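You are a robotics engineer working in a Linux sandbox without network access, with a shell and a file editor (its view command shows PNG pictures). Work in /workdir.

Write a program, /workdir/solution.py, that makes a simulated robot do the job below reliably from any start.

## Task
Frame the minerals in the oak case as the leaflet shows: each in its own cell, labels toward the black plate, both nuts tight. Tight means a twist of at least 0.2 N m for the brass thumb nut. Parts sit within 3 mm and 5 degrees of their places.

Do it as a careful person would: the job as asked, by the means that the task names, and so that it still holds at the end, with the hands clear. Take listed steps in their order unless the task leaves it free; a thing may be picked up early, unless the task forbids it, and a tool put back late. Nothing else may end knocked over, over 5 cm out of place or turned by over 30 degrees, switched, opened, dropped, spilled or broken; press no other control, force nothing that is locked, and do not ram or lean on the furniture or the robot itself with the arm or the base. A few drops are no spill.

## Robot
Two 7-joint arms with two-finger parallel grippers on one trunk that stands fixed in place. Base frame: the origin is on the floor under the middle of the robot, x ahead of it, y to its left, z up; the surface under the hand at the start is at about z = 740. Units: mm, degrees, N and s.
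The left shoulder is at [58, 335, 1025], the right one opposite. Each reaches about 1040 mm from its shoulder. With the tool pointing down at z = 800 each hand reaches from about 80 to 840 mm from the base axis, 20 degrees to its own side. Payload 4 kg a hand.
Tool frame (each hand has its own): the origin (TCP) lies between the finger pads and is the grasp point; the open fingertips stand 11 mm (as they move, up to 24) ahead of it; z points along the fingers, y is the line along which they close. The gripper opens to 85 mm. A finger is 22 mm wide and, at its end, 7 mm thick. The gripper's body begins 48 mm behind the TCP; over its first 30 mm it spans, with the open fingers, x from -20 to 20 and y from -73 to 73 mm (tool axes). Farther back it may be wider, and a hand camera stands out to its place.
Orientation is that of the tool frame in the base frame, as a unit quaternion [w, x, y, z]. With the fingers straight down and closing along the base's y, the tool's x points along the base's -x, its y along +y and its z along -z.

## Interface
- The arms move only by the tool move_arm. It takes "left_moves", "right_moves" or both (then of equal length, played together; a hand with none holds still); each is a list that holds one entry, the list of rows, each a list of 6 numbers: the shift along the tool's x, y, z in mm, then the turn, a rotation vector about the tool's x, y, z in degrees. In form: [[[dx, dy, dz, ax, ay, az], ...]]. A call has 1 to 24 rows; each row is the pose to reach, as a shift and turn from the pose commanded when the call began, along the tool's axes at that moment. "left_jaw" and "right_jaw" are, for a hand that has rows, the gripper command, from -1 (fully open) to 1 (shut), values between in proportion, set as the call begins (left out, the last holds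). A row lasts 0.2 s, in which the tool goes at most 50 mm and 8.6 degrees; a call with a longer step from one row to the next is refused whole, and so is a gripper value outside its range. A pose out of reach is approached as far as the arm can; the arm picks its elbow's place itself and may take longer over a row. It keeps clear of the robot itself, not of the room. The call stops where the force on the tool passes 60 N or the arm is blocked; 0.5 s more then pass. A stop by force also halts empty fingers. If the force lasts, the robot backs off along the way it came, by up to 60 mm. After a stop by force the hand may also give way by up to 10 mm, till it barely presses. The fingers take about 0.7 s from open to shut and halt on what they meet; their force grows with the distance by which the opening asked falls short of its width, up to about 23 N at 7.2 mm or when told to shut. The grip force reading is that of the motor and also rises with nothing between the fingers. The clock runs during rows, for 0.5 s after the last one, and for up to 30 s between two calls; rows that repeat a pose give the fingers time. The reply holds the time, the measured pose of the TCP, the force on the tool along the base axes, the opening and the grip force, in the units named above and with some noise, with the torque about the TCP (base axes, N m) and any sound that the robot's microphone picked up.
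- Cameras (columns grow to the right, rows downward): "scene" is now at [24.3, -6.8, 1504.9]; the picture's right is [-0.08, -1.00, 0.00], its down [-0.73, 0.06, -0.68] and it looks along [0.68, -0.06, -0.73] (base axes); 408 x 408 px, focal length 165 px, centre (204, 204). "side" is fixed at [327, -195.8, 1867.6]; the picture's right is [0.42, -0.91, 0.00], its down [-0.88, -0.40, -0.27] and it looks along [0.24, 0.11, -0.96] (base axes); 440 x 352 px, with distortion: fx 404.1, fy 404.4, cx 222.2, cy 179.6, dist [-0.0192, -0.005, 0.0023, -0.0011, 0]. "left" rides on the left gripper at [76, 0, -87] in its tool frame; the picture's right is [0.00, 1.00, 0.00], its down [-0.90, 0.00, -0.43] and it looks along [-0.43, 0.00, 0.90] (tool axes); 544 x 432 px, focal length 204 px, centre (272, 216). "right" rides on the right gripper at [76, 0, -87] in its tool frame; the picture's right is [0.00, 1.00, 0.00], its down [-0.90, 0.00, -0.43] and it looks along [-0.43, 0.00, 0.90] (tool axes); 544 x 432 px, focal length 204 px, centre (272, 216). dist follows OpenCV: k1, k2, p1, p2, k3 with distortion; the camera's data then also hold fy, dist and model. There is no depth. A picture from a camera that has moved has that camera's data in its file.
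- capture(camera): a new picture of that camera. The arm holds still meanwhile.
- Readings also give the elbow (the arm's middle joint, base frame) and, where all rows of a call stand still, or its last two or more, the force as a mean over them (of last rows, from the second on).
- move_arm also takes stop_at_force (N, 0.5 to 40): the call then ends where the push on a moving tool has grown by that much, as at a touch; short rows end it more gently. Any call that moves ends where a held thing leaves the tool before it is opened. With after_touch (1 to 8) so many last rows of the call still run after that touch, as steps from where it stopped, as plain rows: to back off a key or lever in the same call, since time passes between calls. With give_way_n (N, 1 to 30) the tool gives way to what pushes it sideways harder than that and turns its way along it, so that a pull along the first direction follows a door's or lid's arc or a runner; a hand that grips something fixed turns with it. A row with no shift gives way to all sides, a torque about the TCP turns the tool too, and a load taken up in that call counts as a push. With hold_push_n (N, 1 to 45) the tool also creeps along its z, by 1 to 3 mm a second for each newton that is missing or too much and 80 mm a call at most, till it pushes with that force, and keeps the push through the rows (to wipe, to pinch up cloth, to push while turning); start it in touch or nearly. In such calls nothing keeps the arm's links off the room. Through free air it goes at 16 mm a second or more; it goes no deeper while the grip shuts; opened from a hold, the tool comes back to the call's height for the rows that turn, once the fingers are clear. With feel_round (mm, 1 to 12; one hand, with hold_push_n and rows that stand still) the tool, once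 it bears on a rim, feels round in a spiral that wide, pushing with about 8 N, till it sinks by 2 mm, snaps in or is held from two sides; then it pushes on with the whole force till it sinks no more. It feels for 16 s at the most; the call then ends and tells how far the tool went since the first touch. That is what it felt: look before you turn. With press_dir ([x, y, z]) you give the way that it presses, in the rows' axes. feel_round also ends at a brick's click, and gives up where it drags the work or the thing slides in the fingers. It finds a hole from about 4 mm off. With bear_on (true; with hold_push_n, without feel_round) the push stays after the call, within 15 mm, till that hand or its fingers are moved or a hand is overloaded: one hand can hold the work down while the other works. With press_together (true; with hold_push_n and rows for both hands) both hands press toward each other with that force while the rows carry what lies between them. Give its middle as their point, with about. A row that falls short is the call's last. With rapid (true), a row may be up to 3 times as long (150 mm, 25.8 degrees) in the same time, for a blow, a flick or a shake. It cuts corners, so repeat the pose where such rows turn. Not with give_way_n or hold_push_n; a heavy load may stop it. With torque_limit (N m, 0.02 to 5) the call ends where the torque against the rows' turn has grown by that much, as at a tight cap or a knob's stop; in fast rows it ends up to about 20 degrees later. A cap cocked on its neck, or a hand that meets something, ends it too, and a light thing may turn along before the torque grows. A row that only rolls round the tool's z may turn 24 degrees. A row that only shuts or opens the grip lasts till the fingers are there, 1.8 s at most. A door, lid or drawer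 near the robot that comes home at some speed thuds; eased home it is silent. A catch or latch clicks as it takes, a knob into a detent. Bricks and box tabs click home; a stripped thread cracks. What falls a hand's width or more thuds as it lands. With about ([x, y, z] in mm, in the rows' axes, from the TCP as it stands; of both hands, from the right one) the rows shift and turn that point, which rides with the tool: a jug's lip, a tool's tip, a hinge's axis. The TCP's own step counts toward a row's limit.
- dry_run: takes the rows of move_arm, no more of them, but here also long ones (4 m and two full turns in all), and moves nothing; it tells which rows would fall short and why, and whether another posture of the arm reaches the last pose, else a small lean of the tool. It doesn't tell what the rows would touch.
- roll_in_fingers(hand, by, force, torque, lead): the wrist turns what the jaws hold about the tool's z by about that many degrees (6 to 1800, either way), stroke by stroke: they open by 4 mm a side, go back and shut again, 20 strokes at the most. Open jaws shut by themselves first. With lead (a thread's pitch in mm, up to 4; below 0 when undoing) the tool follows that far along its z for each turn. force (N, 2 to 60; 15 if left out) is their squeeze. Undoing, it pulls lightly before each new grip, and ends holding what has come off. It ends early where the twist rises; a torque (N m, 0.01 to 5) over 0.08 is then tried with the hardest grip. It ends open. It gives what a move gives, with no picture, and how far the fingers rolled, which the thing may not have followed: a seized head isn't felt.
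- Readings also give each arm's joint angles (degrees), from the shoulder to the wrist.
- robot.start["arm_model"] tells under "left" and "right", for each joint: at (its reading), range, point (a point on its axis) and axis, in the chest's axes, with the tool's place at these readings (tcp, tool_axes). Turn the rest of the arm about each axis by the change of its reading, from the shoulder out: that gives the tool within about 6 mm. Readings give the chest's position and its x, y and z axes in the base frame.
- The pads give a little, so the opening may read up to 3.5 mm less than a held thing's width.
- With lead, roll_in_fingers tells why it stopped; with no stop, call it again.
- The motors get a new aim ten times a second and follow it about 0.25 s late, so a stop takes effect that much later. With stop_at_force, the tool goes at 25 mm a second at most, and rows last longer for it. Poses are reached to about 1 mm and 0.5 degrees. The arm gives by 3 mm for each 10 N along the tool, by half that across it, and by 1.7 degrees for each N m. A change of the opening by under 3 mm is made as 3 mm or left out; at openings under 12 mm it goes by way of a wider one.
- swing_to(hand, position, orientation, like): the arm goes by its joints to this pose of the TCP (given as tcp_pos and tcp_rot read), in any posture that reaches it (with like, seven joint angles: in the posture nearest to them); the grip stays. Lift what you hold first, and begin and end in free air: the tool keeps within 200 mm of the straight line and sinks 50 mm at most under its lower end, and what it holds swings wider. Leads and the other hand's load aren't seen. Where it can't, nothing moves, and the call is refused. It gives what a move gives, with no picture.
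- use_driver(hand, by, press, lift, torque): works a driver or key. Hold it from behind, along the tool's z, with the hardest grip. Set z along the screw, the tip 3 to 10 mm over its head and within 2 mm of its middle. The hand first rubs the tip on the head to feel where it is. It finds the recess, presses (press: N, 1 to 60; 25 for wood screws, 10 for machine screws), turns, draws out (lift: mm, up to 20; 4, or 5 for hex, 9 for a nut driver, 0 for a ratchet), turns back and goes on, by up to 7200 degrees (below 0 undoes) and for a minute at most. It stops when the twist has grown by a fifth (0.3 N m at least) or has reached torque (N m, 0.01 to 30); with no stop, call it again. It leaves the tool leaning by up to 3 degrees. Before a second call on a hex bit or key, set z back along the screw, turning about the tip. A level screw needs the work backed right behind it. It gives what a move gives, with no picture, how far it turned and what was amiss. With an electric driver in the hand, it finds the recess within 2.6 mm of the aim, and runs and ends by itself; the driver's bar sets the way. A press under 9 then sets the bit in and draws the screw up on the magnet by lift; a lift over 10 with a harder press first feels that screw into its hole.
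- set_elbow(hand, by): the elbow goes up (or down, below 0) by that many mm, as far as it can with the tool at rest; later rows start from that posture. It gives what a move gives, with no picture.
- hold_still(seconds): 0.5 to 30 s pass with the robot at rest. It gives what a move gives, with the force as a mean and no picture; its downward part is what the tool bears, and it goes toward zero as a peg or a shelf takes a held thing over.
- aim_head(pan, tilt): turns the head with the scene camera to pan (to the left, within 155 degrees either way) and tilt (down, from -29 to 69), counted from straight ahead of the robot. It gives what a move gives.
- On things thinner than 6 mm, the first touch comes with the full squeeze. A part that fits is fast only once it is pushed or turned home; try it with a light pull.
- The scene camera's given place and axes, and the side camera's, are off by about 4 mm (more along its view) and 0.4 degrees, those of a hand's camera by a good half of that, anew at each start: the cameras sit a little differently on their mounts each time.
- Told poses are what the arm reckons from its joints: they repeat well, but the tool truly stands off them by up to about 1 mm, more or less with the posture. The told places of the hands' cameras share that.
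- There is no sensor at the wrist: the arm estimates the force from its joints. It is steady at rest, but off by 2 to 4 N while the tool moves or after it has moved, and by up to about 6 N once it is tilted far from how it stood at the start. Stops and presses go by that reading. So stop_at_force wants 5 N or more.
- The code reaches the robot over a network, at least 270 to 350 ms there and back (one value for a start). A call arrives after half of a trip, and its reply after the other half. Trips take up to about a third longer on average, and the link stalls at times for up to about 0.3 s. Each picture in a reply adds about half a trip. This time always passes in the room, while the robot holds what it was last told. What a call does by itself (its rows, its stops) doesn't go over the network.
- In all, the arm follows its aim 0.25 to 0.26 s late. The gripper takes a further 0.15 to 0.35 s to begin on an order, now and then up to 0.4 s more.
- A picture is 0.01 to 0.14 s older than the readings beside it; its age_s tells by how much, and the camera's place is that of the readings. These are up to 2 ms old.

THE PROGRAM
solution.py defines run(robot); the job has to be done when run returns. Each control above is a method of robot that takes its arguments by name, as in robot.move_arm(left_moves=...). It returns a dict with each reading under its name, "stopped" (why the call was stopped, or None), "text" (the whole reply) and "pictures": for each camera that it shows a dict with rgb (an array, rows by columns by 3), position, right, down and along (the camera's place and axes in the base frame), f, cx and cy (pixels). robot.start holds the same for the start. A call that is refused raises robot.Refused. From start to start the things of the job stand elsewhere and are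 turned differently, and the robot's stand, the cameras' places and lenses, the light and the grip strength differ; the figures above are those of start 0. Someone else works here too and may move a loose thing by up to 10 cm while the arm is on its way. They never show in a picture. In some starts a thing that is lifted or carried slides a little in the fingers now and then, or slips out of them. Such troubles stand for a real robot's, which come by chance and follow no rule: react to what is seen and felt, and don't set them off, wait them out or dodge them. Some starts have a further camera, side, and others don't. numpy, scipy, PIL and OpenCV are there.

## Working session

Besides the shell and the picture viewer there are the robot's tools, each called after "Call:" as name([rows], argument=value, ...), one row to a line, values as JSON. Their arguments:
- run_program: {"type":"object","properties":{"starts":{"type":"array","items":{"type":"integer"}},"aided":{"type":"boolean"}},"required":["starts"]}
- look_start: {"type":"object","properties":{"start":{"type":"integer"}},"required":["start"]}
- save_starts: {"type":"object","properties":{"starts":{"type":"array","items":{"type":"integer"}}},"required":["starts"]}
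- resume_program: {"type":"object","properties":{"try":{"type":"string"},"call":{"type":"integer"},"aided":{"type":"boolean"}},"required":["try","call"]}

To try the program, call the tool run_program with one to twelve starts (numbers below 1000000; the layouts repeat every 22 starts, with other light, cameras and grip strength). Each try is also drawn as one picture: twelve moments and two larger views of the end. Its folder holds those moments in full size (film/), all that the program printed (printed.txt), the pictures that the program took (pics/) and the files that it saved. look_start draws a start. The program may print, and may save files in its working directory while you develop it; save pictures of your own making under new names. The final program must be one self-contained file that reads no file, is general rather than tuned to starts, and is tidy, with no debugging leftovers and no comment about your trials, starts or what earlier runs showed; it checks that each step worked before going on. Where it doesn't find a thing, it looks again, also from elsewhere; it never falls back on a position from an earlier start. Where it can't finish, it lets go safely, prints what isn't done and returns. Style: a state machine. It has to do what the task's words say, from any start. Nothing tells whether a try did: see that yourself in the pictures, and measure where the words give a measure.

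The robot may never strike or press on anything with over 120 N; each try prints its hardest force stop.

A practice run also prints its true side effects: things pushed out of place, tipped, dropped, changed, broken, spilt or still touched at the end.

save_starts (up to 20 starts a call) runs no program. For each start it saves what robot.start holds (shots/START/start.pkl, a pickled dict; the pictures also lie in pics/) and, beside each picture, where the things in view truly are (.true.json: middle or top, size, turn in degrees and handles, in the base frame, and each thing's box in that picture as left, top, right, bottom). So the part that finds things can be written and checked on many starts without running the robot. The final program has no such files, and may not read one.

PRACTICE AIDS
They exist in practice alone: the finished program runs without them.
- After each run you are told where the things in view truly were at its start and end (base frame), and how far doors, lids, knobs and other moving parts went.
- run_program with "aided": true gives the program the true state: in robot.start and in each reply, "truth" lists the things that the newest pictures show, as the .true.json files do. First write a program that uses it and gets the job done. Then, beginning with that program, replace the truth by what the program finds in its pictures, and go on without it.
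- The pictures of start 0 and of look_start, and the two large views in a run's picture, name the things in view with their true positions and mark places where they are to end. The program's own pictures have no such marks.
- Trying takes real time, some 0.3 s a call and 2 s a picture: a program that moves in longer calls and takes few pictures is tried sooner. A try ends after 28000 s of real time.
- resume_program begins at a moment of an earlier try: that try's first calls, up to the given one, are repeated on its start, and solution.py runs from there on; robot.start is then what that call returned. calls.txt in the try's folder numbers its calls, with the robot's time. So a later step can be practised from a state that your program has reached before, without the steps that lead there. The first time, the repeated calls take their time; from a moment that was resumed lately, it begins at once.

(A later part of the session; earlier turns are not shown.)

```bash
cd /workdir && ls && wc -l src/*.py && tail -n 100 /tmp/outD.txt; ps aux | grep python | head
```

```text
build.py
cal0.pkl
cal5.pkl
cols.pkl
dev.py
devlog.py
drops.pkl
ed.py
lg.py
m1.py
m3h.py
mkdrops.py
mont.py
okp
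old
pics
reach.py
reg.pkl
reg_A.out
reg_B.out
reg_C.out
runs
s2cal.pkl
s2g.pkl
s2hover.pkl
s2j.pkl
s2long.pkl
s2n.pkl
sd.py
shots
solution.py
src
st.py
start0
story.py
t.py
t2.py
t2.txt
tb.py
tcol.py
tfalse.py
tfind.py
tiles2.pkl
tjob.py
tkin.py
tl.out
tl.sh
tlie.py
tloc.py
tnat.py
tplan.py
tr.sh
treg.py
tres.py
truth.py
tseek.py
tsur.py
v
x1.py
x2.py
x3.py
x4.py
x5.py
xb.py
xlib.py
  100 src/a_base.py
  307 src/b_edges.py
  149 src/c_parts.py
  178 src/d_arm.py
  135 src/e_find.py
  152 src/e_tumbled.py
  294 src/f_plan.py
  694 src/g_job.py
 2009 total
agent     8325  0.0  0.0   4320  2700 ?        S    11:18   0:00 grep python
```

```bash
cd /workdir && cat src/a_base.py src/b_edges.py src/c_parts.py
```

```text
import contextlib
import copy
import enum
import functools
import itertools
from collections import namedtuple

import cv2
import numpy as np
from scipy.ndimage import distance_transform_edt
from scipy.optimize import linear_sum_assignment
from scipy.spatial.distance import cdist
from scipy.spatial.transform import Rotation

# ----------------------------------------------------------------------------
# Poses: 4 x 4 matrices, mm and degrees
# ----------------------------------------------------------------------------

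X, Y, Z = np.eye(3)
inv = np.linalg.inv
norm = np.linalg.norm


def pose(x=0.0, y=0.0, z=0.0, rx=0.0, ry=0.0, rz=0.0):
    """A shift and a rotation vector as a matrix."""
    T = np.eye(4)
    T[:3, :3] = Rotation.from_rotvec([rx, ry, rz], degrees=True).as_matrix()
    T[:3, 3] = x, y, z
    return T


def six(T):
    """The inverse of pose()."""
    return np.r_[T[:3, 3], Rotation.from_matrix(T[:3, :3]).as_rotvec(degrees=True)]


def apply(T, points):
    return np.asarray(points, float) @ T[:3, :3].T + T[:3, 3]


def unit(vectors):
    return vectors / (norm(vectors, axis=-1, keepdims=True) + 1e-12)


def yaw_of(T):
    return np.degrees(np.arctan2(T[1, 0], T[0, 0]))


def lean_of(T):
    """The angle between a frame's z axis and the vertical."""
    return np.degrees(np.arccos(np.clip(T[2, 2], -1, 1)))


def wrap(angle, period=360.0):
    return (angle + period / 2) % period - period / 2


def at_height(T, z):
    return raised(T, z - T[2, 3])


def raised(T, height):
    T = T.copy()
    T[2, 3] += height
    return T


def backed(tool, distance):
    """A tool's pose drawn back along its fingers."""
    return tool @ raised(np.eye(4), -distance)


def frame(axes, origin):
    """The pose with the nearest true rotation to these x, y and z axes."""
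    u, _, vt = np.linalg.svd(np.transpose(axes))
    T = pose(*origin)
    T[:3, :3] = u @ vt
    return T


def about(point, turn):
    """A turn (a rotation vector) about a point."""
    T = np.eye(4)
    T[:3, :3] = cv2.Rodrigues(np.radians(np.asarray(turn, float)))[0]
    T[:3, 3] = point - T[:3, :3] @ point
    return T


def gap(A, B):
    """The distance and the angle between two poses."""
    step = six(inv(A) @ B)
    return norm(step[:3]), norm(step[3:])


def way_between(start, end):
    """Poses along the straight way."""
    way = six(inv(start) @ end)
    return [start @ pose(*share * way) for share in np.linspace(0, 1, 9)]


# ----------------------------------------------------------------------------
# Fitting edge models to pictures
# ----------------------------------------------------------------------------

FAINTEST_EDGE = 2.5          # the least change of brightness across an edge
EDGE_NOISE = 0.6             # pixels
LIKELY_FAULTS = np.array([0.2] * 6 + [0.05] + [2, 2, 3.5] + [0.3] * 3)        # of the joints' zeros and the camera's mount
OAK, BRASS, SLATE, WHITE = (1, 0, -0.5), (0.5, 0.3, -0.8), (-1.6, -0.3, 1.3), (0.2, 0.3, 0.5)
LIGHT, DARK, ANY = (0.4, 0.4, 0.2), (-0.4, -0.4, -0.2), (0, 0, 0)


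class Shape:
    """Points on a thing's edges, in its own frame, its long straight edges, and its boxes and panes.

    Each point lies between two faces. Its tint weighs red, green and blue so
    that the first face (for an outline: the whole body) outshines what is next to it;
    with a tint of zero any change of colour counts. A thin thing also has a shape
    for what lies beyond its ends, where its edges must not go on.
    """

    def __init__(self):
        self.rows = np.zeros((0, 13))
        self.beyond = None
        self.lines, self.boxes, self.panes = [], [], []

    def add(self, points, face, side, tint, outline=False):
        parts = [np.broadcast_to(np.asarray(v, float), np.shape(points)) for v in (points, face, side, tint)]
        self.rows = np.r_[self.rows, np.c_[np.hstack(parts), np.full(len(points), outline)]]

    def line(self, a, b, face, side, tint, outline=False, step=2.5, trim=1.2):
        a, b = np.asarray(a, float), np.asarray(b, float)
        length = norm(b - a)
        along = np.linspace(trim, length - trim, max(2, int(length / step)))
        self.add(a + np.outer(along / length, b - a), face, side, tint, outline)
        if length > 40:
            self.lines += [(a, b), (b, a)]

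    def rectangle(self, low, high, z, tint, face=Z, hole=False, **how):
        (x0, y0), (x1, y1), out = low, high, -1 if hole else 1
        for a, b, side in (((x0, y0), (x1, y0), -Y), ((x0, y1), (x1, y1), Y),
                           ((x0, y0), (x0, y1), -X), ((x1, y0), (x1, y1), X)):
            self.line((*a, z), (*b, z), face, out * side, tint, **how)

    def circle(self, centre, radius, tint, face=Z, hole=False, outline=False, count=24):
        angles = np.arange(count) * 2 * np.pi / count
        out = np.c_[np.cos(angles), np.sin(angles), 0 * angles]
        self.add(centre + radius * out, face, -out if hole else out, tint, outline)

    def uprights(self, corners, bottom, top, tint):
        """The outlines at the corners of a prism, which go round against the clock."""
        sides = unit(np.cross(np.roll(corners, -1, 0) - np.array(corners), Z))
        for corner, before, after in zip(corners, np.roll(sides, 1, 0), sides):
            self.line(corner + bottom * Z, corner + top * Z, before, after, tint, outline=True)

    def add_untinted(self):
        """Lets the outline's edges also count against any colour, and between two faces that both show."""
        points, first, second = np.split(self.rows[self.rows[:, 12] > 0, :9], 3, axis=1)
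        self.add(points, first, second, ANY)
        self.add(points, second, first, ANY)

    def box(self, low, high):
        self.boxes.append((low, high))

    def lattice(self, shares):
        """The points at these shares of each box's length, width and height."""
        shares = np.array(list(itertools.product(shares, repeat=3)))
        return np.concatenate([low + shares * (high - low) for low, high in np.array(self.boxes)])

    def corners(self):
        return self.lattice((0, 1))


def facing(rows, eyes):
    """For eyes given in a shape's frame: 1 where an edge point shows with its first face, -1 with its second, else 0."""
    points = rows[:, :3]
    first, second = (eyes @ normals.T - (points * normals).sum(1) for normals in (rows[:, 3:6], rows[:, 6:9]))
    return np.sign(first) * np.where(rows[:, 12], first * second < 0, first > 0.15 * cdist(eyes, points))


def hidden(points, eye, T, boxes):
    """Which points lie behind one of the boxes (given in the frame T) as seen from the eye."""
    if not len(boxes):
        return np.zeros(len(points), bool)
    boxes, back = np.asarray(boxes, float), inv(T)
    start = apply(back, points)[:, None]
    ray = apply(back, eye) - start
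    ray[np.abs(ray) < 1e-9] = 1e-9
    a, b = (boxes[:, 0] - start) / ray, (boxes[:, 1] - start) / ray
    enter, leave = np.minimum(a, b).max(2), np.maximum(a, b).min(2)
    return ((enter < leave) & (leave > 0) & (enter < 1)).any(1)


def wireframe(low, high):
    """Pairs of neighbouring points along the twelve edges of a box."""
    corners = np.array(list(itertools.product(*zip(low, high))))
    edges = [np.linspace(a, b, int(norm(b - a)) + 2) for a, b in itertools.combinations(corners, 2) if sum(a != b) == 1]
    return np.concatenate([np.stack([edge[:-1], edge[1:]], 1) for edge in edges])


def directions(level):
    """Per pixel a direction, of length up to 1, toward the brighter side."""
    slope = np.dstack([cv2.Sobel(level, -1, 1, 0), cv2.Sobel(level, -1, 0, 1)]) / 8
    return slope / np.hypot(norm(slope, axis=2, keepdims=True), 3)


class View:
    """A hand camera's picture, with what reckons the poses of the tool and the camera for it."""

    def __init__(self, picture, reckon, opening):
        self.rgb = picture["rgb"].astype(np.float32)
        self.smooth = cv2.GaussianBlur(160 * (self.rgb / 160) ** 2.2, (0, 0), 0.7)
        self.slopes, self.blind = {}, np.zeros(self.rgb.shape[:2], bool)
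        self.f = picture["f"]
        self.centre = np.array([picture["cx"], picture["cy"]]) - 0.5
        self.reckon, self.opening = reckon, opening
        self.tool, self.camera = reckon()

    def by_hue(self):
        """The same view with its colours as ratios, so that they count as much in the shade."""
        view, logs = copy.copy(self), cv2.GaussianBlur(220 * np.log(self.rgb + 40), (0, 0), 0.7)
        view.smooth = logs + (self.smooth - logs).mean(2, keepdims=True)
        return view

    def without(self, things):
        """The same view, blind where it shows the edges of known things."""
        points = np.concatenate([apply(T, wireframe(low - 0.2, high + 0.2)) for T, boxes in things for low, high in np.array(boxes)])
        pixels = self.project(points[self.sees(points[:, 0], things)])
        columns, rows = np.rint(pixels[:, 0]).astype(int).T
        runs = np.zeros((*self.blind.shape, 2))
        runs[rows, columns] = unit(pixels[:, 1] - pixels[:, 0])
        distance, nearest = distance_transform_edt(~runs.any(2), return_indices=True)
        slopes = np.stack([cv2.Sobel(self.smooth, -1, 1, 0), cv2.Sobel(self.smooth, -1, 0, 1)], 2)
        along = (slopes * runs[tuple(nearest)][..., None]).sum(2)
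        view = copy.copy(self)
        view.slopes, view.blind = {}, (distance < 3.1) & (norm(along, axis=2) < 0.3 * norm(slopes, axis=(2, 3)))
        return view

    def project(self, points):
        local = apply(inv(self.camera), points)
        return self.centre + self.f * local[..., :2] / np.maximum(local[..., 2:], 1e-3)

    def colours(self, pixels):
        """The picture at pixel places of the shape (n, m, 2)."""
        return cv2.remap(self.smooth, pixels.astype(np.float32), None, cv2.INTER_CUBIC,
                         borderMode=cv2.BORDER_REPLICATE)

    def support(self, points, along, tint):
        """How well, from -1 to 1, the picture bears out edges: with more of the tint on their left, and on either side.

        The points and their directions are given in the camera's frame, in the shape (n, 3, m).
        """
        if tint not in self.slopes:
            self.slopes[tint] = directions(cv2.GaussianBlur(220 * np.log(self.rgb + 40) @ np.float32(tint), (0, 0), 1.0))
            self.slopes[tint][self.blind] = 0
        flat = points[:, :2] / np.maximum(points[:, 2:], 1e-3)
        dx, dy = np.moveaxis(along[:, :2] - flat * along[:, 2:], 1, 0)
        slope = cv2.remap(self.slopes[tint], *np.float32(np.moveaxis(self.f * flat + self.centre[:, None], 1, 0)), cv2.INTER_LINEAR)
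        across = (slope[..., 0] * dy - slope[..., 1] * dx) / np.sqrt(dx * dx + dy * dy + 1e-9)
        return across * np.abs(across), 2 * across ** 2 - slope[..., 0] ** 2 - slope[..., 1] ** 2

    def sees(self, points, blockers=(), border=4):
        pixels, size = self.project(points), np.array(self.rgb.shape[1::-1])
        seen = ((pixels > border) & (pixels < size - 1 - border)).all(1)
        columns, rows = np.rint(pixels[seen]).astype(int).T
        seen[seen] = ~self.blind[rows, columns]
        for T, boxes in [*blockers, (self.tool, gripper_boxes(self.opening, margin=2.5))]:
            seen[seen] = ~hidden(points[seen], self.camera[:3, 3], T, boxes)
        return seen

    def shows(self, shape, T, blockers=()):
        """Which edge points of a shape at T are in plain sight."""
        outside = shape.rows[:, :3] + 0.3 * (shape.rows[:, 3:6] + shape.rows[:, 6:9])
        turned, = facing(shape.rows, apply(inv(T), [self.camera[:3, 3]]))
        return (turned != 0) & self.sees(apply(T, outside), [*blockers, (T, shape.boxes)])


class Match:
    """The places in a view where the edges of a shape, expected at T, show."""

    def __init__(self, view, shape, T, reach, blockers=()):
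        rows = shape.rows
        points, face, side, outline = rows[:, :3], rows[:, 3:6], rows[:, 6:9], rows[:, 12] > 0
        use = view.shows(shape, T, blockers)
        self.view, self.expected, self.points = view, int(use.sum()), points[use]
        self.pixels = self.normals = np.zeros((0, 2))
        if not self.expected:
            return
        inward = -(side + face * outline[:, None])[use]
        pixels = view.project(apply(T, self.points))
        along = view.project(apply(T, self.points + 0.1 * np.cross(face, side)[use])) - pixels
        along /= norm(along, axis=1, keepdims=True) + 1e-12
        normals = along[:, ::-1] * [1, -1]
        normals *= np.sign(((view.project(apply(T, self.points + 0.1 * inward)) - pixels) * normals).sum(1))[:, None]
        steps = np.arange(-reach - 1, reach + 1.01, 0.5)
        lines = pixels[:, None] + steps[:, None] * normals[:, None]
        colour = sum(view.colours(lines + k * along[:, None]) for k in (-1, 0, 1)) / 3
        change, tints = colour[:, 2:] - colour[:, :-2], rows[use, None, 9:12]
        slope = np.where(tints.any(2), (change * tints).sum(2), 0.6 * norm(change, axis=2))
        left, middle, right = slope[:, :-2], slope[:, 1:-1], slope[:, 2:]
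        peaks = np.where((middle >= left) & (middle > right), middle, 0)
        best = (peaks / (1 + 0.5 * (steps[2:-2] / reach) ** 2)).argmax(1)
        pick = np.arange(len(best)), best
        offset = steps[2:-2][best] + 0.25 * (left[pick] - right[pick]) / np.minimum(
            left[pick] - 2 * middle[pick] + right[pick], -1e-6)
        found = peaks[pick] > FAINTEST_EDGE
        self.points, self.normals = self.points[found], normals[found]
        self.pixels = (pixels + offset[:, None] * normals)[found]

    def misses(self, T):
        """By how many pixels the shape at T misses each edge."""
        return ((self.view.project(apply(T, self.points)) - self.pixels) * self.normals).sum(1)


def solve(misses, prior, start, scale):
    """Robust least squares of pixel misses and a weighted prior, by Gauss-Newton steps."""
    value = np.array(start, float)
    for _ in range(5):
        miss, held = misses(value), prior(value)
        nudges = value + 1e-3 * np.eye(len(value))
        weight = 1 / (1 + (miss / scale) ** 2) / EDGE_NOISE
        slopes = np.array([np.r_[(misses(v) - miss) * weight, prior(v) - held] for v in nudges]).T * 1e3
        step = np.linalg.lstsq(slopes, -np.r_[miss * weight, held], rcond=None)[0]
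        value += step
        if np.abs(step).max() < 0.01:
            break
    return value


def fit(views, shape, T, spread, reaches=(5, 3, 1.5), blockers=(), centre=(0, 0, 0)):
    """Refines the pose T; spread tells how far it may be shifted, and turned about the centre.

    Returns the pose and the share of the expected edge points that agree with it.
    """
    spread = np.asarray(spread, float)
    basis = np.eye(6)[spread > 0]
    value = np.zeros(len(basis))

    def placed(v):
        step = v @ basis
        return T @ pose(*step[:3]) @ about(np.asarray(centre, float), step[3:])

    for reach in reaches:
        matches = [Match(view, shape, placed(value), reach, blockers) for view in views]
        if sum(len(m.points) for m in matches) < 12:
            return T, 0.0
        value = solve(lambda v: np.concatenate([m.misses(placed(v)) for m in matches]),
                      lambda v: v / spread[spread > 0], value, 0.4 * reach)
    agree = sum((np.abs(m.misses(placed(value))) < 0.7).sum() for m in matches)
    return placed(value), agree / sum(m.expected for m in matches)


def best_fit(views, shape, T, spread, reaches=(5, 3, 1.5), blockers=()):
    """The best of the fits that begin at T and a little to each side of it."""
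    starts = [T, *(T @ pose(*7 * way) for way in (X, -X, Y, -Y))]
    fits = [fit(views, shape, start, spread, reaches, blockers) for start in starts]
    best = max(fits, key=lambda result: result[1])
    return best if best[1] > fits[0][1] + 0.03 else fits[0]


def fingertip(opening):
    """How far the fingertips stand ahead of the TCP."""
    return np.sqrt(57.5 ** 2 - (opening / 2 - 5.7) ** 2) - 33.0


def gripper_boxes(opening, margin=0.0):
    """The palm, the fingers and their links, in the tool frame."""
    tip, half_gap = fingertip(opening), opening / 2
    boxes = [((-38, -38, -140), (38, 38, -62)), ((-22, -25, -62), (22, 25, -50))]
    for half, near, far, bottom, top in ((11, 0, 7, 0, 38), (11, 0, 13, 6, 38), (14, 0, 20, 38, 50), (14, 0, 33, 46, 62),
                                         (20, -0.5 * half_gap, 39, 58, 75), (20, -half_gap, 47, 68, 85),
                                         (20, -half_gap, 62 - 0.7 * half_gap, 80, 110)):
        for sign in (1, -1):
            ys = sorted((sign * (half_gap + near), sign * min(half_gap + far, 76)))
            boxes.append(((-half, ys[0], tip - top), (half, ys[1], tip - bottom)))
    return np.array(boxes, float) + np.array([-margin, margin])[:, None]


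def agreement(views, shape, T):
    """The share of the shape's edge points that the views show where T puts them."""
    matches = [Match(view, shape, T, 1.5) for view in views]
    return sum((np.abs(m.misses(T)) < 0.7).sum() for m in matches) / max(1, sum(m.expected for m in matches))


def calibrate(arms, views, shape, T):
    """Sets the faults of the arms so that all views agree on a level thing near T, and returns its pose."""
    spread = np.r_[10, 10, 10, 5, np.tile(LIKELY_FAULTS, len(arms))]
    value = np.zeros(len(spread))

    def adopt(v):
        for arm, faults in zip(arms, np.split(v[4:], len(arms))):
            arm.faults = faults
        for view in views:
            view.tool, view.camera = view.reckon()
        return T @ pose(*v[:3], rz=v[3])

    def misses(v):
        placed = adopt(v)
        return np.concatenate([match.misses(placed) for match in matches])

    matches = [Match(view, shape, best_fit([view], shape, T, (5, 5, 5, 0.5, 0.5, 2), (10, 7, 5, 3, 1.5))[0], 1.5) for view in views]
    for reach in (5, 3, 1.5):
        value = solve(misses, lambda v: v / spread, value, reach)
        seen = adopt(value)
        matches = [Match(view, shape, seen, reach) for view in views]
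    return adopt(solve(misses, lambda v: v / spread, value, EDGE_NOISE))


# ----------------------------------------------------------------------------
# The kit. The case's frame lies in the middle of its underside, x away from the
# black plate and y to the left; each part's frame lies in its underside too.
# ----------------------------------------------------------------------------

OUTER, INNER = np.array([74.0, 148.0]), np.array([60.0, 122.0])
FLOOR, RIM, STUD_TOP, STUD_Y = 6.0, 46.0, 71.0, 136.0
BLACK_PLATE = ((-75.5, -45, 10), (-74, 45, 38))
SLOT_YS = (-62.0, 0.0, 62.0)
DIVIDER_HEIGHT, LONG_HALF, SHORT_HALF = 22.0, 125.25, 63.25
TILE_HALF, TILE_HEIGHT, STONE_X, STONE_TOP = 27.5, 8.0, 4.0, 37.0
FRONT_HEIGHT, GLASS_TOP = 14.0, 3.0
NUT_RADIUS, NUT_HEIGHT, PITCH = 13.0, 15.0, 1.0
BOARD_THICKNESS = 9.0
BOARD = np.array([(-123, -529, -BOARD_THICKNESS), (390, 529, 0)])
MAT = BOARD + [(4, 4, 0), (-4, -4, 0)]

# In the leaflet's order, with each stone's brightness, redness and blueness (logarithms of ratios).
STONES = {"amethyst": (0.22, 0.41, 0.53), "pyrite": (-0.08, 0.2, -0.8),
          "malachite": (-0.3, -0.7, -0.39), "rose quartz": (0.6, 0.28, 0.01),
          "jasper": (-0.16, 0.87, -0.17), "lapis": (-0.12, -0.27, 0.56),
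          "calcite": (0.63, 0.06, -0.09), "obsidian": (-0.54, 0.06, -0.03)}
CELLS = [(x, y) for x in (31.0, -31.0) for y in (93.0, 31.0, -31.0, -93.0)]


def add_walls(shape, height):
    (x, y), (inner_x, inner_y) = OUTER, INNER + 0.8
    for low, high in (((inner_x, -y), (x, y)), ((-x, -y), (-inner_x, y)),
                      ((-x, inner_y), (x, y)), ((-x, -y), (x, -inner_y))):
        shape.box((*low, 0), (*high, height - 0.1))


def case_shape():
    shape = Shape()
    shape.rectangle(-OUTER, OUTER, RIM, OAK)
    x, y = INNER
    ends = [-y, *(slot + side for slot in SLOT_YS for side in (-2.5, 2.5)), y]
    for sign in (1, -1):
        for a, b in zip(ends[::2], ends[1::2]):
            shape.line((sign * x, a, RIM), (sign * x, b, RIM), Z, -sign * X, OAK)
        for side in (1, -1):
            shape.line((side * 2.5, sign * y, RIM), (side * x, sign * y, RIM), Z, -sign * Y, OAK)
            shape.line((side * 2.5, sign * y, RIM), (side * 2.5, sign * (y + 4), RIM), Z, -side * X, OAK)
            for slot in SLOT_YS:
                edge = slot + side * 2.5
                shape.line((sign * x, edge, RIM), (sign * (x + 4), edge, RIM), Z, -side * Y, OAK)
        shape.box((-3, sign * STUD_Y - 3, RIM), (3, sign * STUD_Y + 3, STUD_TOP))
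    shape.box((*-INNER, 0), (*INNER, FLOOR - 0.5))
    shape.box(*BLACK_PLATE)
    add_walls(shape, RIM)
    return shape


def divider_shape(half, notches=()):
    """A divider along y, known by its white top."""
    shape = Shape()
    shape.beyond = Shape()
    for end, side in itertools.product((1, -1), (1, -1)):
        a, b = ((2 * side, end * (half + more), DIVIDER_HEIGHT) for more in (4, 26))
        shape.beyond.line(a, b, Z, side * X, WHITE)
    ends = [-half, *(notch + side for notch in notches for side in (-3.75, 3.75)), half]
    for a, b in zip(ends[::2], ends[1::2]):
        shape.rectangle((-2, a), (2, b), DIVIDER_HEIGHT, WHITE)
        shape.add([(x, y, DIVIDER_HEIGHT) for x in (-0.3, 0.3) for y in (a, b)], Z, [-Y, Y] * 2, WHITE)
    shape.box((-2, -half, 0), (2, half, DIVIDER_HEIGHT - 0.1))
    return shape


def tile_shape(tint, label=WHITE):
    """A specimen's tile; in a dark cell only its label shows."""
    shape = Shape()
    corner = np.array([TILE_HALF, TILE_HALF])
    if tint:
        shape.rectangle(-corner, corner, TILE_HEIGHT, tint, outline=True, trim=3)
        shape.rectangle(-corner, corner, 0, tint, face=-Z, outline=True, trim=3)
    shape.rectangle((-25.45, -24.15), (-14.15, 24.15), TILE_HEIGHT, label)
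    shape.box((STONE_X - 15, -13, TILE_HEIGHT), (STONE_X + 15, 13, STONE_TOP))
    shape.box((*-corner, 0), (*corner, TILE_HEIGHT - 0.1))
    return shape


def front_shape():
    shape = Shape()
    shape.rectangle(-OUTER, OUTER, FRONT_HEIGHT, OAK)
    shape.rectangle(-INNER, INNER, FRONT_HEIGHT, OAK, hole=True)
    for sign in (1, -1):
        shape.circle((0, sign * STUD_Y, FRONT_HEIGHT), 3.7, OAK, hole=True, count=12)
    add_walls(shape, FRONT_HEIGHT)
    shape.panes = [((*-INNER, 0), (*INNER, GLASS_TOP - 1.5))]
    return shape


def nut_shape():
    shape = Shape()
    shape.circle((0, 0, NUT_HEIGHT), 3, (0.5, 0.5, 0), hole=True)
    shape.circle((0, 0, NUT_HEIGHT), NUT_RADIUS, ANY, count=48)
    for x, y in ((12, 5), (9, 9), (5, 12)):
        shape.box((-x, -y, 4), (x, y, NUT_HEIGHT - 0.1))
    shape.box((-6, -6, 0.1), (6, 6, 4))
    return shape


def lying_divider_shape(half, notches, edge):
    """A divider with its +x face up; the notches open at the height of that edge."""
    middle, other = DIVIDER_HEIGHT / 2, DIVIDER_HEIGHT - edge
    cuts = [(2, y + side, z) for y in notches for side, z in ((-3, edge), (-2.5, middle), (2.5, middle), (3, edge))]
    corners = np.array([(2, -half, other), (2, -half, edge), *cuts, (2, half, edge), (2, half, other)])[::-1 if edge else 1]
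    shape = Shape()
    for a, b in zip(corners, np.roll(corners, -1, 0)):
        shape.line(a, b, X, unit(np.cross(b - a, X)), WHITE)
    shape.box((-2, -half, 0), (1.9, half, DIVIDER_HEIGHT))
    return shape


def tumbled_tile_shape():
    """A tile from any side. Its outline is lost beside the label, and among its like it need not be the darker one."""
    shape = tile_shape(SLATE, LIGHT)
    x, z, outline = shape.rows[:, [0, 2, 12]].T
    shape.rows = shape.rows[(x > -14) | (z == 0) | (outline == 0)]
    shape.uprights(TILE_HALF * np.array([(-1, -1, 0), (1, -1, 0), (1, 1, 0), (-1, 1, 0)]), 0, TILE_HEIGHT, SLATE)
    shape.add_untinted()
    return shape


def tumbled_nut_shape():
    """A nut from any side: its head, its collar and both ends of its hole."""
    shape = Shape()
    for z, radius, face in ((NUT_HEIGHT, NUT_RADIUS, Z), (4, NUT_RADIUS, -Z), (0, 8.7, -Z)):
        shape.circle((0, 0, z), radius, BRASS, face, outline=True)
    shape.uprights([apply(pose(rz=turn), NUT_RADIUS * X) for turn in range(0, 360, 30)], 4, NUT_HEIGHT, BRASS)
    for z, radius, face in ((NUT_HEIGHT, NUT_RADIUS, Z), (4, NUT_RADIUS, -Z)):
        shape.circle((0, 0, z), radius, ANY, face)
    for z, face in ((NUT_HEIGHT, Z), (0, -Z)):
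        shape.circle((0, 0, z), 3, ANY, face, hole=True, count=36)
    shape.boxes = NUT.boxes
    return shape


CASE, FRONT, NUT = case_shape(), front_shape(), nut_shape()
TILE, LABEL = tile_shape(DARK), tile_shape(None)
LONG_DIVIDER, SHORT_DIVIDER = divider_shape(LONG_HALF, SLOT_YS), divider_shape(SHORT_HALF)
LYING_LONG, LYING_SHORT = lying_divider_shape(LONG_HALF, SLOT_YS, DIVIDER_HEIGHT), lying_divider_shape(SHORT_HALF, [0], 0)
TUMBLED_TILE, TUMBLED_NUT = tumbled_tile_shape(), tumbled_nut_shape()
LEAFLET = [((220 + 0.58 * z, -210, z), (500, 210, z + 10)) for z in range(0, 200, 10)]
BESIDE_BOARD = [((-200, y, 0), (500, y + 400, 600)) for y in (-980, 580)]
FEET = {shape: [((-10.5, y - 7, 0), (10.5, y + 7, 8)) for y in (-half, half)]
        for shape, half in ((LONG_DIVIDER, 90), (SHORT_DIVIDER, 40))}
```

```bash
cd /workdir && cat src/d_arm.py src/e_find.py
```

```text
# ----------------------------------------------------------------------------
# The arms
# ----------------------------------------------------------------------------

DOWN = pose(rx=180)          # fingers down, the camera on the far side
FULLY_OPEN = 85.0
MOST_ROWS, MOST_TURN = 24, 31.0          # in one call


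class Chain:
    """An arm's joints, after the model that the robot tells."""

    def __init__(self, model, chest):
        self.at, self.limits = np.array(model["at"]), np.array(model["range"])
        self.points = apply(chest, model["point"])
        self.axes = np.array(model["axis"]) @ chest[:3, :3].T
        self.axes /= norm(self.axes, axis=1, keepdims=True)
        self.tool = chest @ frame(model["tool_axes"], model["tcp"])
        self.shoulder, elbow, wrist = self.points[1::2]
        self.wrist = apply(inv(self.tool), wrist)
        self.length = norm(elbow - self.shoulder) + norm(wrist - elbow)

    def slack(self, tool):
        """How much farther the arm could stretch than this pose needs."""
        return self.length - norm(apply(tool, self.wrist) - self.shoulder)

    def within_reach(self, tool, slack=15.0):
        """The pose, drawn in toward the shoulder if it is too far out."""
        inward = (self.shoulder - apply(tool, self.wrist)) * (1, 1, 0)
        return pose(*inward / norm(inward) * 1.1 * max(0.0, slack - self.slack(tool))) @ tool

    def forward(self, joints):
        T, points, axes = np.eye(4), [], []
        for point, axis, turn in zip(self.points, self.axes, joints - self.at):
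            points.append(apply(T, point))
            axes.append(T[:3, :3] @ axis)
            T = T @ about(point, axis * turn)
        return T @ self.tool, np.array(points), np.array(axes)

    def posture(self, tool, near=None):
        """The joint angles that reach a pose with the elbow on top, or None."""
        ahead = apply(tool, self.wrist) - self.shoulder
        bearing = self.axes[0, 2] * np.degrees(np.arctan2(ahead[1], ahead[0]))
        joints = np.array([bearing, 45, 0, 70, 0, 60, 0] if near is None else near)
        free = [0, 1, 3, 4, 5, 6]
        for _ in range(40):
            T, points, axes = self.forward(joints)
            miss = np.r_[tool[:3, 3] - T[:3, 3], 5 * six(tool @ inv(T))[3:]]
            if norm(miss) < 0.5:
                room = np.minimum(joints - self.limits[:, 0], self.limits[:, 1] - joints)
                return joints if room.min() > 4 and room[6] > 15 else None
            slopes = np.c_[np.radians(np.cross(axes, T[:3, 3] - points)), 5 * axes][free].T
            step = np.linalg.solve(slopes.T @ slopes + 0.02 * np.eye(6), slopes.T @ miss)
            joints[free] += step * min(1, 20 / np.abs(step).max())
            joints[3] = max(joints[3], 3)
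        return None

    def can_go(self, start, end):
        """Whether the joints can follow the straight way between two poses."""
        joints = None
        for tool in way_between(start, end):
            joints = self.posture(tool, joints)
            if joints is None or abs(joints[5]) < 15:
                return False
        return True


class Arm:
    """One arm with its gripper and camera."""

    def __init__(self, robot, side):
        self.robot, self.side, self.sign = robot, side, 1 if side == "left" else -1
        start = robot.start
        self.chain = Chain(start["arm_model"][side], frame(start["chest axes"], start["chest position"]))
        self.faults = 0 * LIKELY_FAULTS
        self.read(start)
        self.mount = inv(self.tool) @ camera_pose(start["pictures"][side])

    def true_tool(self, told, joints):
        return self.chain.forward(joints + self.faults[:7])[0] @ inv(self.chain.forward(joints)[0]) @ told

    def read(self, reply):
        w, x, y, z = reply[self.side + "_tcp_rot"]
        told = pose(*reply[self.side + "_tcp_pos"], *Rotation.from_quat([x, y, z, w]).as_rotvec(degrees=True))
        self.joints = np.array(reply[self.side + "_joint angles"])
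        self.tool = self.true_tool(told, self.joints)
        self.opening = reply[self.side + "_gripper_width"]
        self.elbow = np.array(reply[self.side + "_elbow"])
        self.stopped = reply["stopped"]

    def play(self, rows, opening=None, **options):
        if opening is not None:
            options[self.side + "_jaw"] = float(np.clip(1 - 2 * opening / FULLY_OPEN, -1, 1))
        options[self.side + "_moves"] = [np.asarray(rows, float).tolist()]
        self.read(self.robot.move_arm(**options))

    def move(self, target, step=30.0, rest=0, **options):
        """Goes straight to a pose in rows of at most step mm, and rests there for some rows."""
        way = six(inv(self.tool) @ target)
        count = int(np.ceil(max(norm(way[:3]) / step, norm(way[3:]) / min(8.0, step / 3), 1)))
        calls = int(np.ceil(max(count / (MOST_ROWS - rest), norm(way[3:]) / MOST_TURN)))
        count, done = int(np.ceil(count / calls)), np.eye(4)
        for call in range(calls):
            poses = [pose(*way * (call + min(1, (i + 1) / count)) / calls) for i in range(count + rest)]
            self.play([six(inv(done) @ T) for T in poses], **options)
            done = poses[-1]
            if self.stopped:
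                return
            if norm(way[3:]) > MOST_TURN:
                self.keep_elbow_up()

    def keep_elbow_up(self):
        """A long turn of the hand swings the elbow out, toward the walls."""
        across = unit(np.cross(apply(self.tool, self.chain.wrist) - self.chain.shoulder, Z))
        if abs((self.elbow - self.chain.shoulder) @ across) > 35:
            with contextlib.suppress(self.robot.Refused):
                self.read(self.robot.set_elbow(hand=self.side, by=150))

    def settle(self, target, marks, tolerance):
        """Comes down on a pose anew, with a shake against the joints' friction, till the marks stand over their places."""
        up = target[:3, :3].T @ Z
        lift, shake = np.r_[3 * up, 0, 0, 0], np.r_[0, 0, 0, 1.2 * up]
        for attempt in range(6):
            way = six(inv(self.tool) @ target) * (0.6 if attempt else 1.0)
            self.play([way + lift + shake] * 2 + [way + lift] * 2 + [way] * 4)
            if norm((apply(self.tool, marks) - apply(target, marks))[:, :2], axis=1).max() < tolerance:
                return

    def jaws(self, opening):
        self.play(np.zeros((5, 6)), opening)

    def is_at(self, target):
        return max(gap(self.tool, target)) < 8

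    def try_swing(self, target, **options):
        x, y, z, w = Rotation.from_matrix(target[:3, :3]).as_quat()
        with contextlib.suppress(self.robot.Refused):
            self.read(self.robot.swing_to(hand=self.side, position=target[:3, 3].tolist(), orientation=[w, x, y, z], **options))

    def swing(self, target):
        """Goes to a pose through free air: by the joints, to end with the elbow on top; or else straight, or in any posture."""
        joints = self.chain.posture(target)
        if joints is not None:
            self.try_swing(target, like=joints.tolist())
        if not self.is_at(target):
            self.move(target, rest=2)
        if not self.is_at(target):
            self.try_swing(target)

    def go(self, target):
        """Goes to a pose through free air, straight if the joints can follow."""
        if self.chain.can_go(self.tool, target):
            self.move(target, rest=2)
        if not self.is_at(target):
            self.swing(target)

    def roll(self, by, torque):
        """Turns a nut with the fingers. Returns how far they went, and whether the twist rose to the torque."""
        reply = self.robot.roll_in_fingers(hand=self.side, by=by, force=15, torque=torque, lead=float(np.sign(by)) * PITCH)
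        self.read(reply)
        return abs(reply["fingers rolled"]), "twist" in (self.stopped or "")

    def look(self):
        picture, joints = self.robot.capture(camera=self.side)["pictures"][self.side], self.joints

        def reckon():
            tool = self.true_tool(camera_pose(picture) @ inv(self.mount), joints)
            return tool, tool @ self.mount @ pose(*self.faults[7:])

        view = View(picture, reckon, self.opening)
        self.tool = view.tool
        return view


def camera_pose(picture):
    return frame([picture["right"], picture["down"], picture["along"]], picture["position"])


# ----------------------------------------------------------------------------
# Searching the bench
# ----------------------------------------------------------------------------

SEARCH_AREA = ((300.0, -800.0), (1000.0, 700.0))
CELL = 2.0


def edge_map(views, z, tint):
    """The edges at height z as seen from above."""
    (x0, y0), (x1, y1) = SEARCH_AREA
    grid = np.stack(np.meshgrid(np.arange(x0, x1, CELL), np.arange(y0, y1, CELL), z), -1)[:, :, 0]
    total, weights = 0, 0
    for view in views:
        coarse = grid[::4, ::4]
        seen = view.sees(coarse.reshape(-1, 3)).reshape(coarse.shape[:2])
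        weight = seen * (300 / norm(coarse - view.camera[:3, 3], axis=2)) ** 3
        weight = cv2.resize(weight.astype(np.float32), grid.shape[1::-1])[..., None]
        total = total + weight * directions(view.colours(view.project(grid)) @ np.float32(tint))
        weights = weights + weight
    return total / (weights + 0.05)


def guesses(views, shape, board, period, count):
    """The level poses at which the shape's upper edges suit the views best."""
    rows = shape.rows[(shape.rows[:, 5] > 0) & shape.rows[:, 9:12].any(1)]
    points, tint = rows[:, :3], rows[0, 9:12]
    bright = -rows[:, 6:9] * np.sign(rows[:, 9:12] @ tint)[:, None] / len(rows)
    edges = edge_map(views, board + points[0, 2], tint)
    radius = norm(points[:, :2], axis=1).max()
    half = int(radius / CELL) + 2
    yaws = np.linspace(0, period, int(np.radians(period) * radius / 3) + 1, endpoint=False)
    best, best_yaw = np.zeros((2, *edges.shape[:2]), np.float32)
    for yaw in yaws:
        kernel = np.zeros((2 * half + 1, 2 * half + 1, 2), np.float32)
        cells = np.rint(apply(pose(rz=yaw), points) / CELL).astype(int) + half
        np.add.at(kernel, (cells[:, 1], cells[:, 0]), apply(pose(rz=yaw), bright)[:, :2])
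        score = sum(cv2.filter2D(edges[..., k], -1, kernel[..., k], borderType=cv2.BORDER_CONSTANT) for k in (0, 1))
        best_yaw[score > best] = yaw
        best = np.maximum(best, score)
    poses = []
    for _ in range(count):
        row, column = np.unravel_index(best.argmax(), best.shape)
        poses.append((best[row, column], pose(*(SEARCH_AREA[0] + CELL * np.array([column, row])), board, rz=best_yaw[row, column])))
        cv2.circle(best, (int(column), int(row)), int(max(radius / 3, 20) / CELL), 0, -1)
    return poses


def covers(T, boxes, other):
    """Whether the other pose lies within the ground plan of the boxes, which are given in the frame T."""
    point, boxes = apply(inv(T), other[:3, 3])[:2], np.asarray(boxes)[..., :2]
    return ((point > boxes.min((0, 1)) - 8) & (point < boxes.max((0, 1)) + 8)).all()


def on_board(points, room=0.0):
    """Which points, given in the board's frame, lie over it with so much room to its edges."""
    return ((points - room > BOARD[0]) & (points + room < BOARD[1]))[..., :2].all(-1)


def search(views, shape, bench, period, count, taken):
    """Up to count poses of a level shape on the board, away from the things that are taken for something else."""
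    ranked, spread = [], (3, 3, 0, 0, 0, 3 * (period > 1))
    for score, guess in guesses(views, shape, bench[2, 3], period, count + 16):
        T, share = fit(views, shape, guess, spread, (3, 1.5))
        if 0.4 < share < 0.8:
            turns = (0, 90, 180, 270) if shape is TILE else (0,)
            T, share = max((best_fit(views, shape, guess @ pose(rz=turn), spread) for turn in turns), key=lambda result: result[1])
        runs_on = agreement(views, shape.beyond, T) if shape.beyond else 0.0
        if share > 0.6 and runs_on < 0.42:
            ranked.append((share + score / 2 - runs_on, T))
    found = []
    for _, T in sorted(ranked, key=lambda entry: -entry[0]):
        others = [*taken, *((U, shape.boxes) for U in found)]
        if on_board(apply(inv(bench), T[:3, 3]), 18) and not any(covers(*thing, T) for thing in others):
            found.append(T)
    return found[:count]


def samples(view, T, points, blockers=()):
    """The colours at those points of the frame T that the view shows."""
    points = apply(T, points)
    pixels = np.rint(view.project(points[view.sees(points, blockers)])).astype(int)
    return view.rgb[pixels[:, 1], pixels[:, 0]]


def plate_faces_away(views, case):
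    """Whether the wall on the case's -x side is bare where the black plate should be."""
    ratios = []
    for view in views:
        sight = apply(inv(case), view.camera[:3, 3]) + OUTER[0] * X
        middle, sides = (samples(view, case, [(-OUTER[0], y, z) for y in ys for z in (16, 22, 28)])
                         for ys in (range(-35, 36, 5), [*range(-120, -55, 5), *range(60, 121, 5)]))
        if -sight[0] > 0.12 * norm(sight) and min(len(middle), len(sides)) > 20:
            ratios.append(np.median(middle.sum(1)) / np.median(sides.sum(1)))
    return bool(ratios) and min(ratios) > 0.92


def label_turn(views, tile):
    """By how much a tile's pose has to be turned for its label to lie on the brightest side."""
    label = [(x, y, TILE_HEIGHT) for x in (-22, -19, -16) for y in range(-20, 21, 4)]
    stone = (tile, [((-14, -14, 0), (14, 14, STONE_TOP))])

    def brightness(turn):
        colours = np.concatenate([samples(view, tile @ pose(rz=turn), label, [stone]) for view in views])
        return colours.min(1).sum() / (len(colours) + 1)

    return max((0, 90, 180, 270), key=brightness)


def stone_colour(views, tile):
    """A stone's brightness, redness and blueness against the grey of its tile."""
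    stone = [(STONE_X + x, y, z) for x in (-6, 0, 6) for y in (-6, 0, 6) for z in (12, 18, 24)]
    slab = [(x, y, TILE_HEIGHT) for x in range(-7, 24, 6) for y in range(-22, 23, 11) if x == 23 or abs(y) == 22]
    ratios = []
    for view in views:
        colours, greys = samples(view, tile, stone, [(tile, TILE.boxes[1:])]), samples(view, tile, slab, [(tile, TILE.boxes)])
        if len(colours) > 20 and len(greys) > 4:
            usable = colours[colours.max(1) < 250]
            ratios.append(np.log((np.median(usable if len(usable) > 4 else colours, 0) + 8) / (np.median(greys, 0) + 8)))
    red, green, blue = np.median(ratios, 0) if ratios else np.full(3, 9.0)
    return np.array([(red + green + blue) / 3, red - green, blue - green])


def unlike_stones(views, tiles, stones):
    """How far the colour of each tile's stone lies from each of these."""
    colours = np.array([stone_colour(views, tile) for tile in tiles]).reshape(-1, 1, 3)
    return norm((colours - stones) * (0.4, 1, 1), axis=2)


def shows_stone(views, tile, stone):
    """Whether a stone of this colour, rather than the bare tile, shows where the pose puts it."""
    (unlike, unlike_bare), = unlike_stones(views, [tile], [stone, (0, 0, 0)])
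    return unlike < min(0.45, unlike_bare)
```

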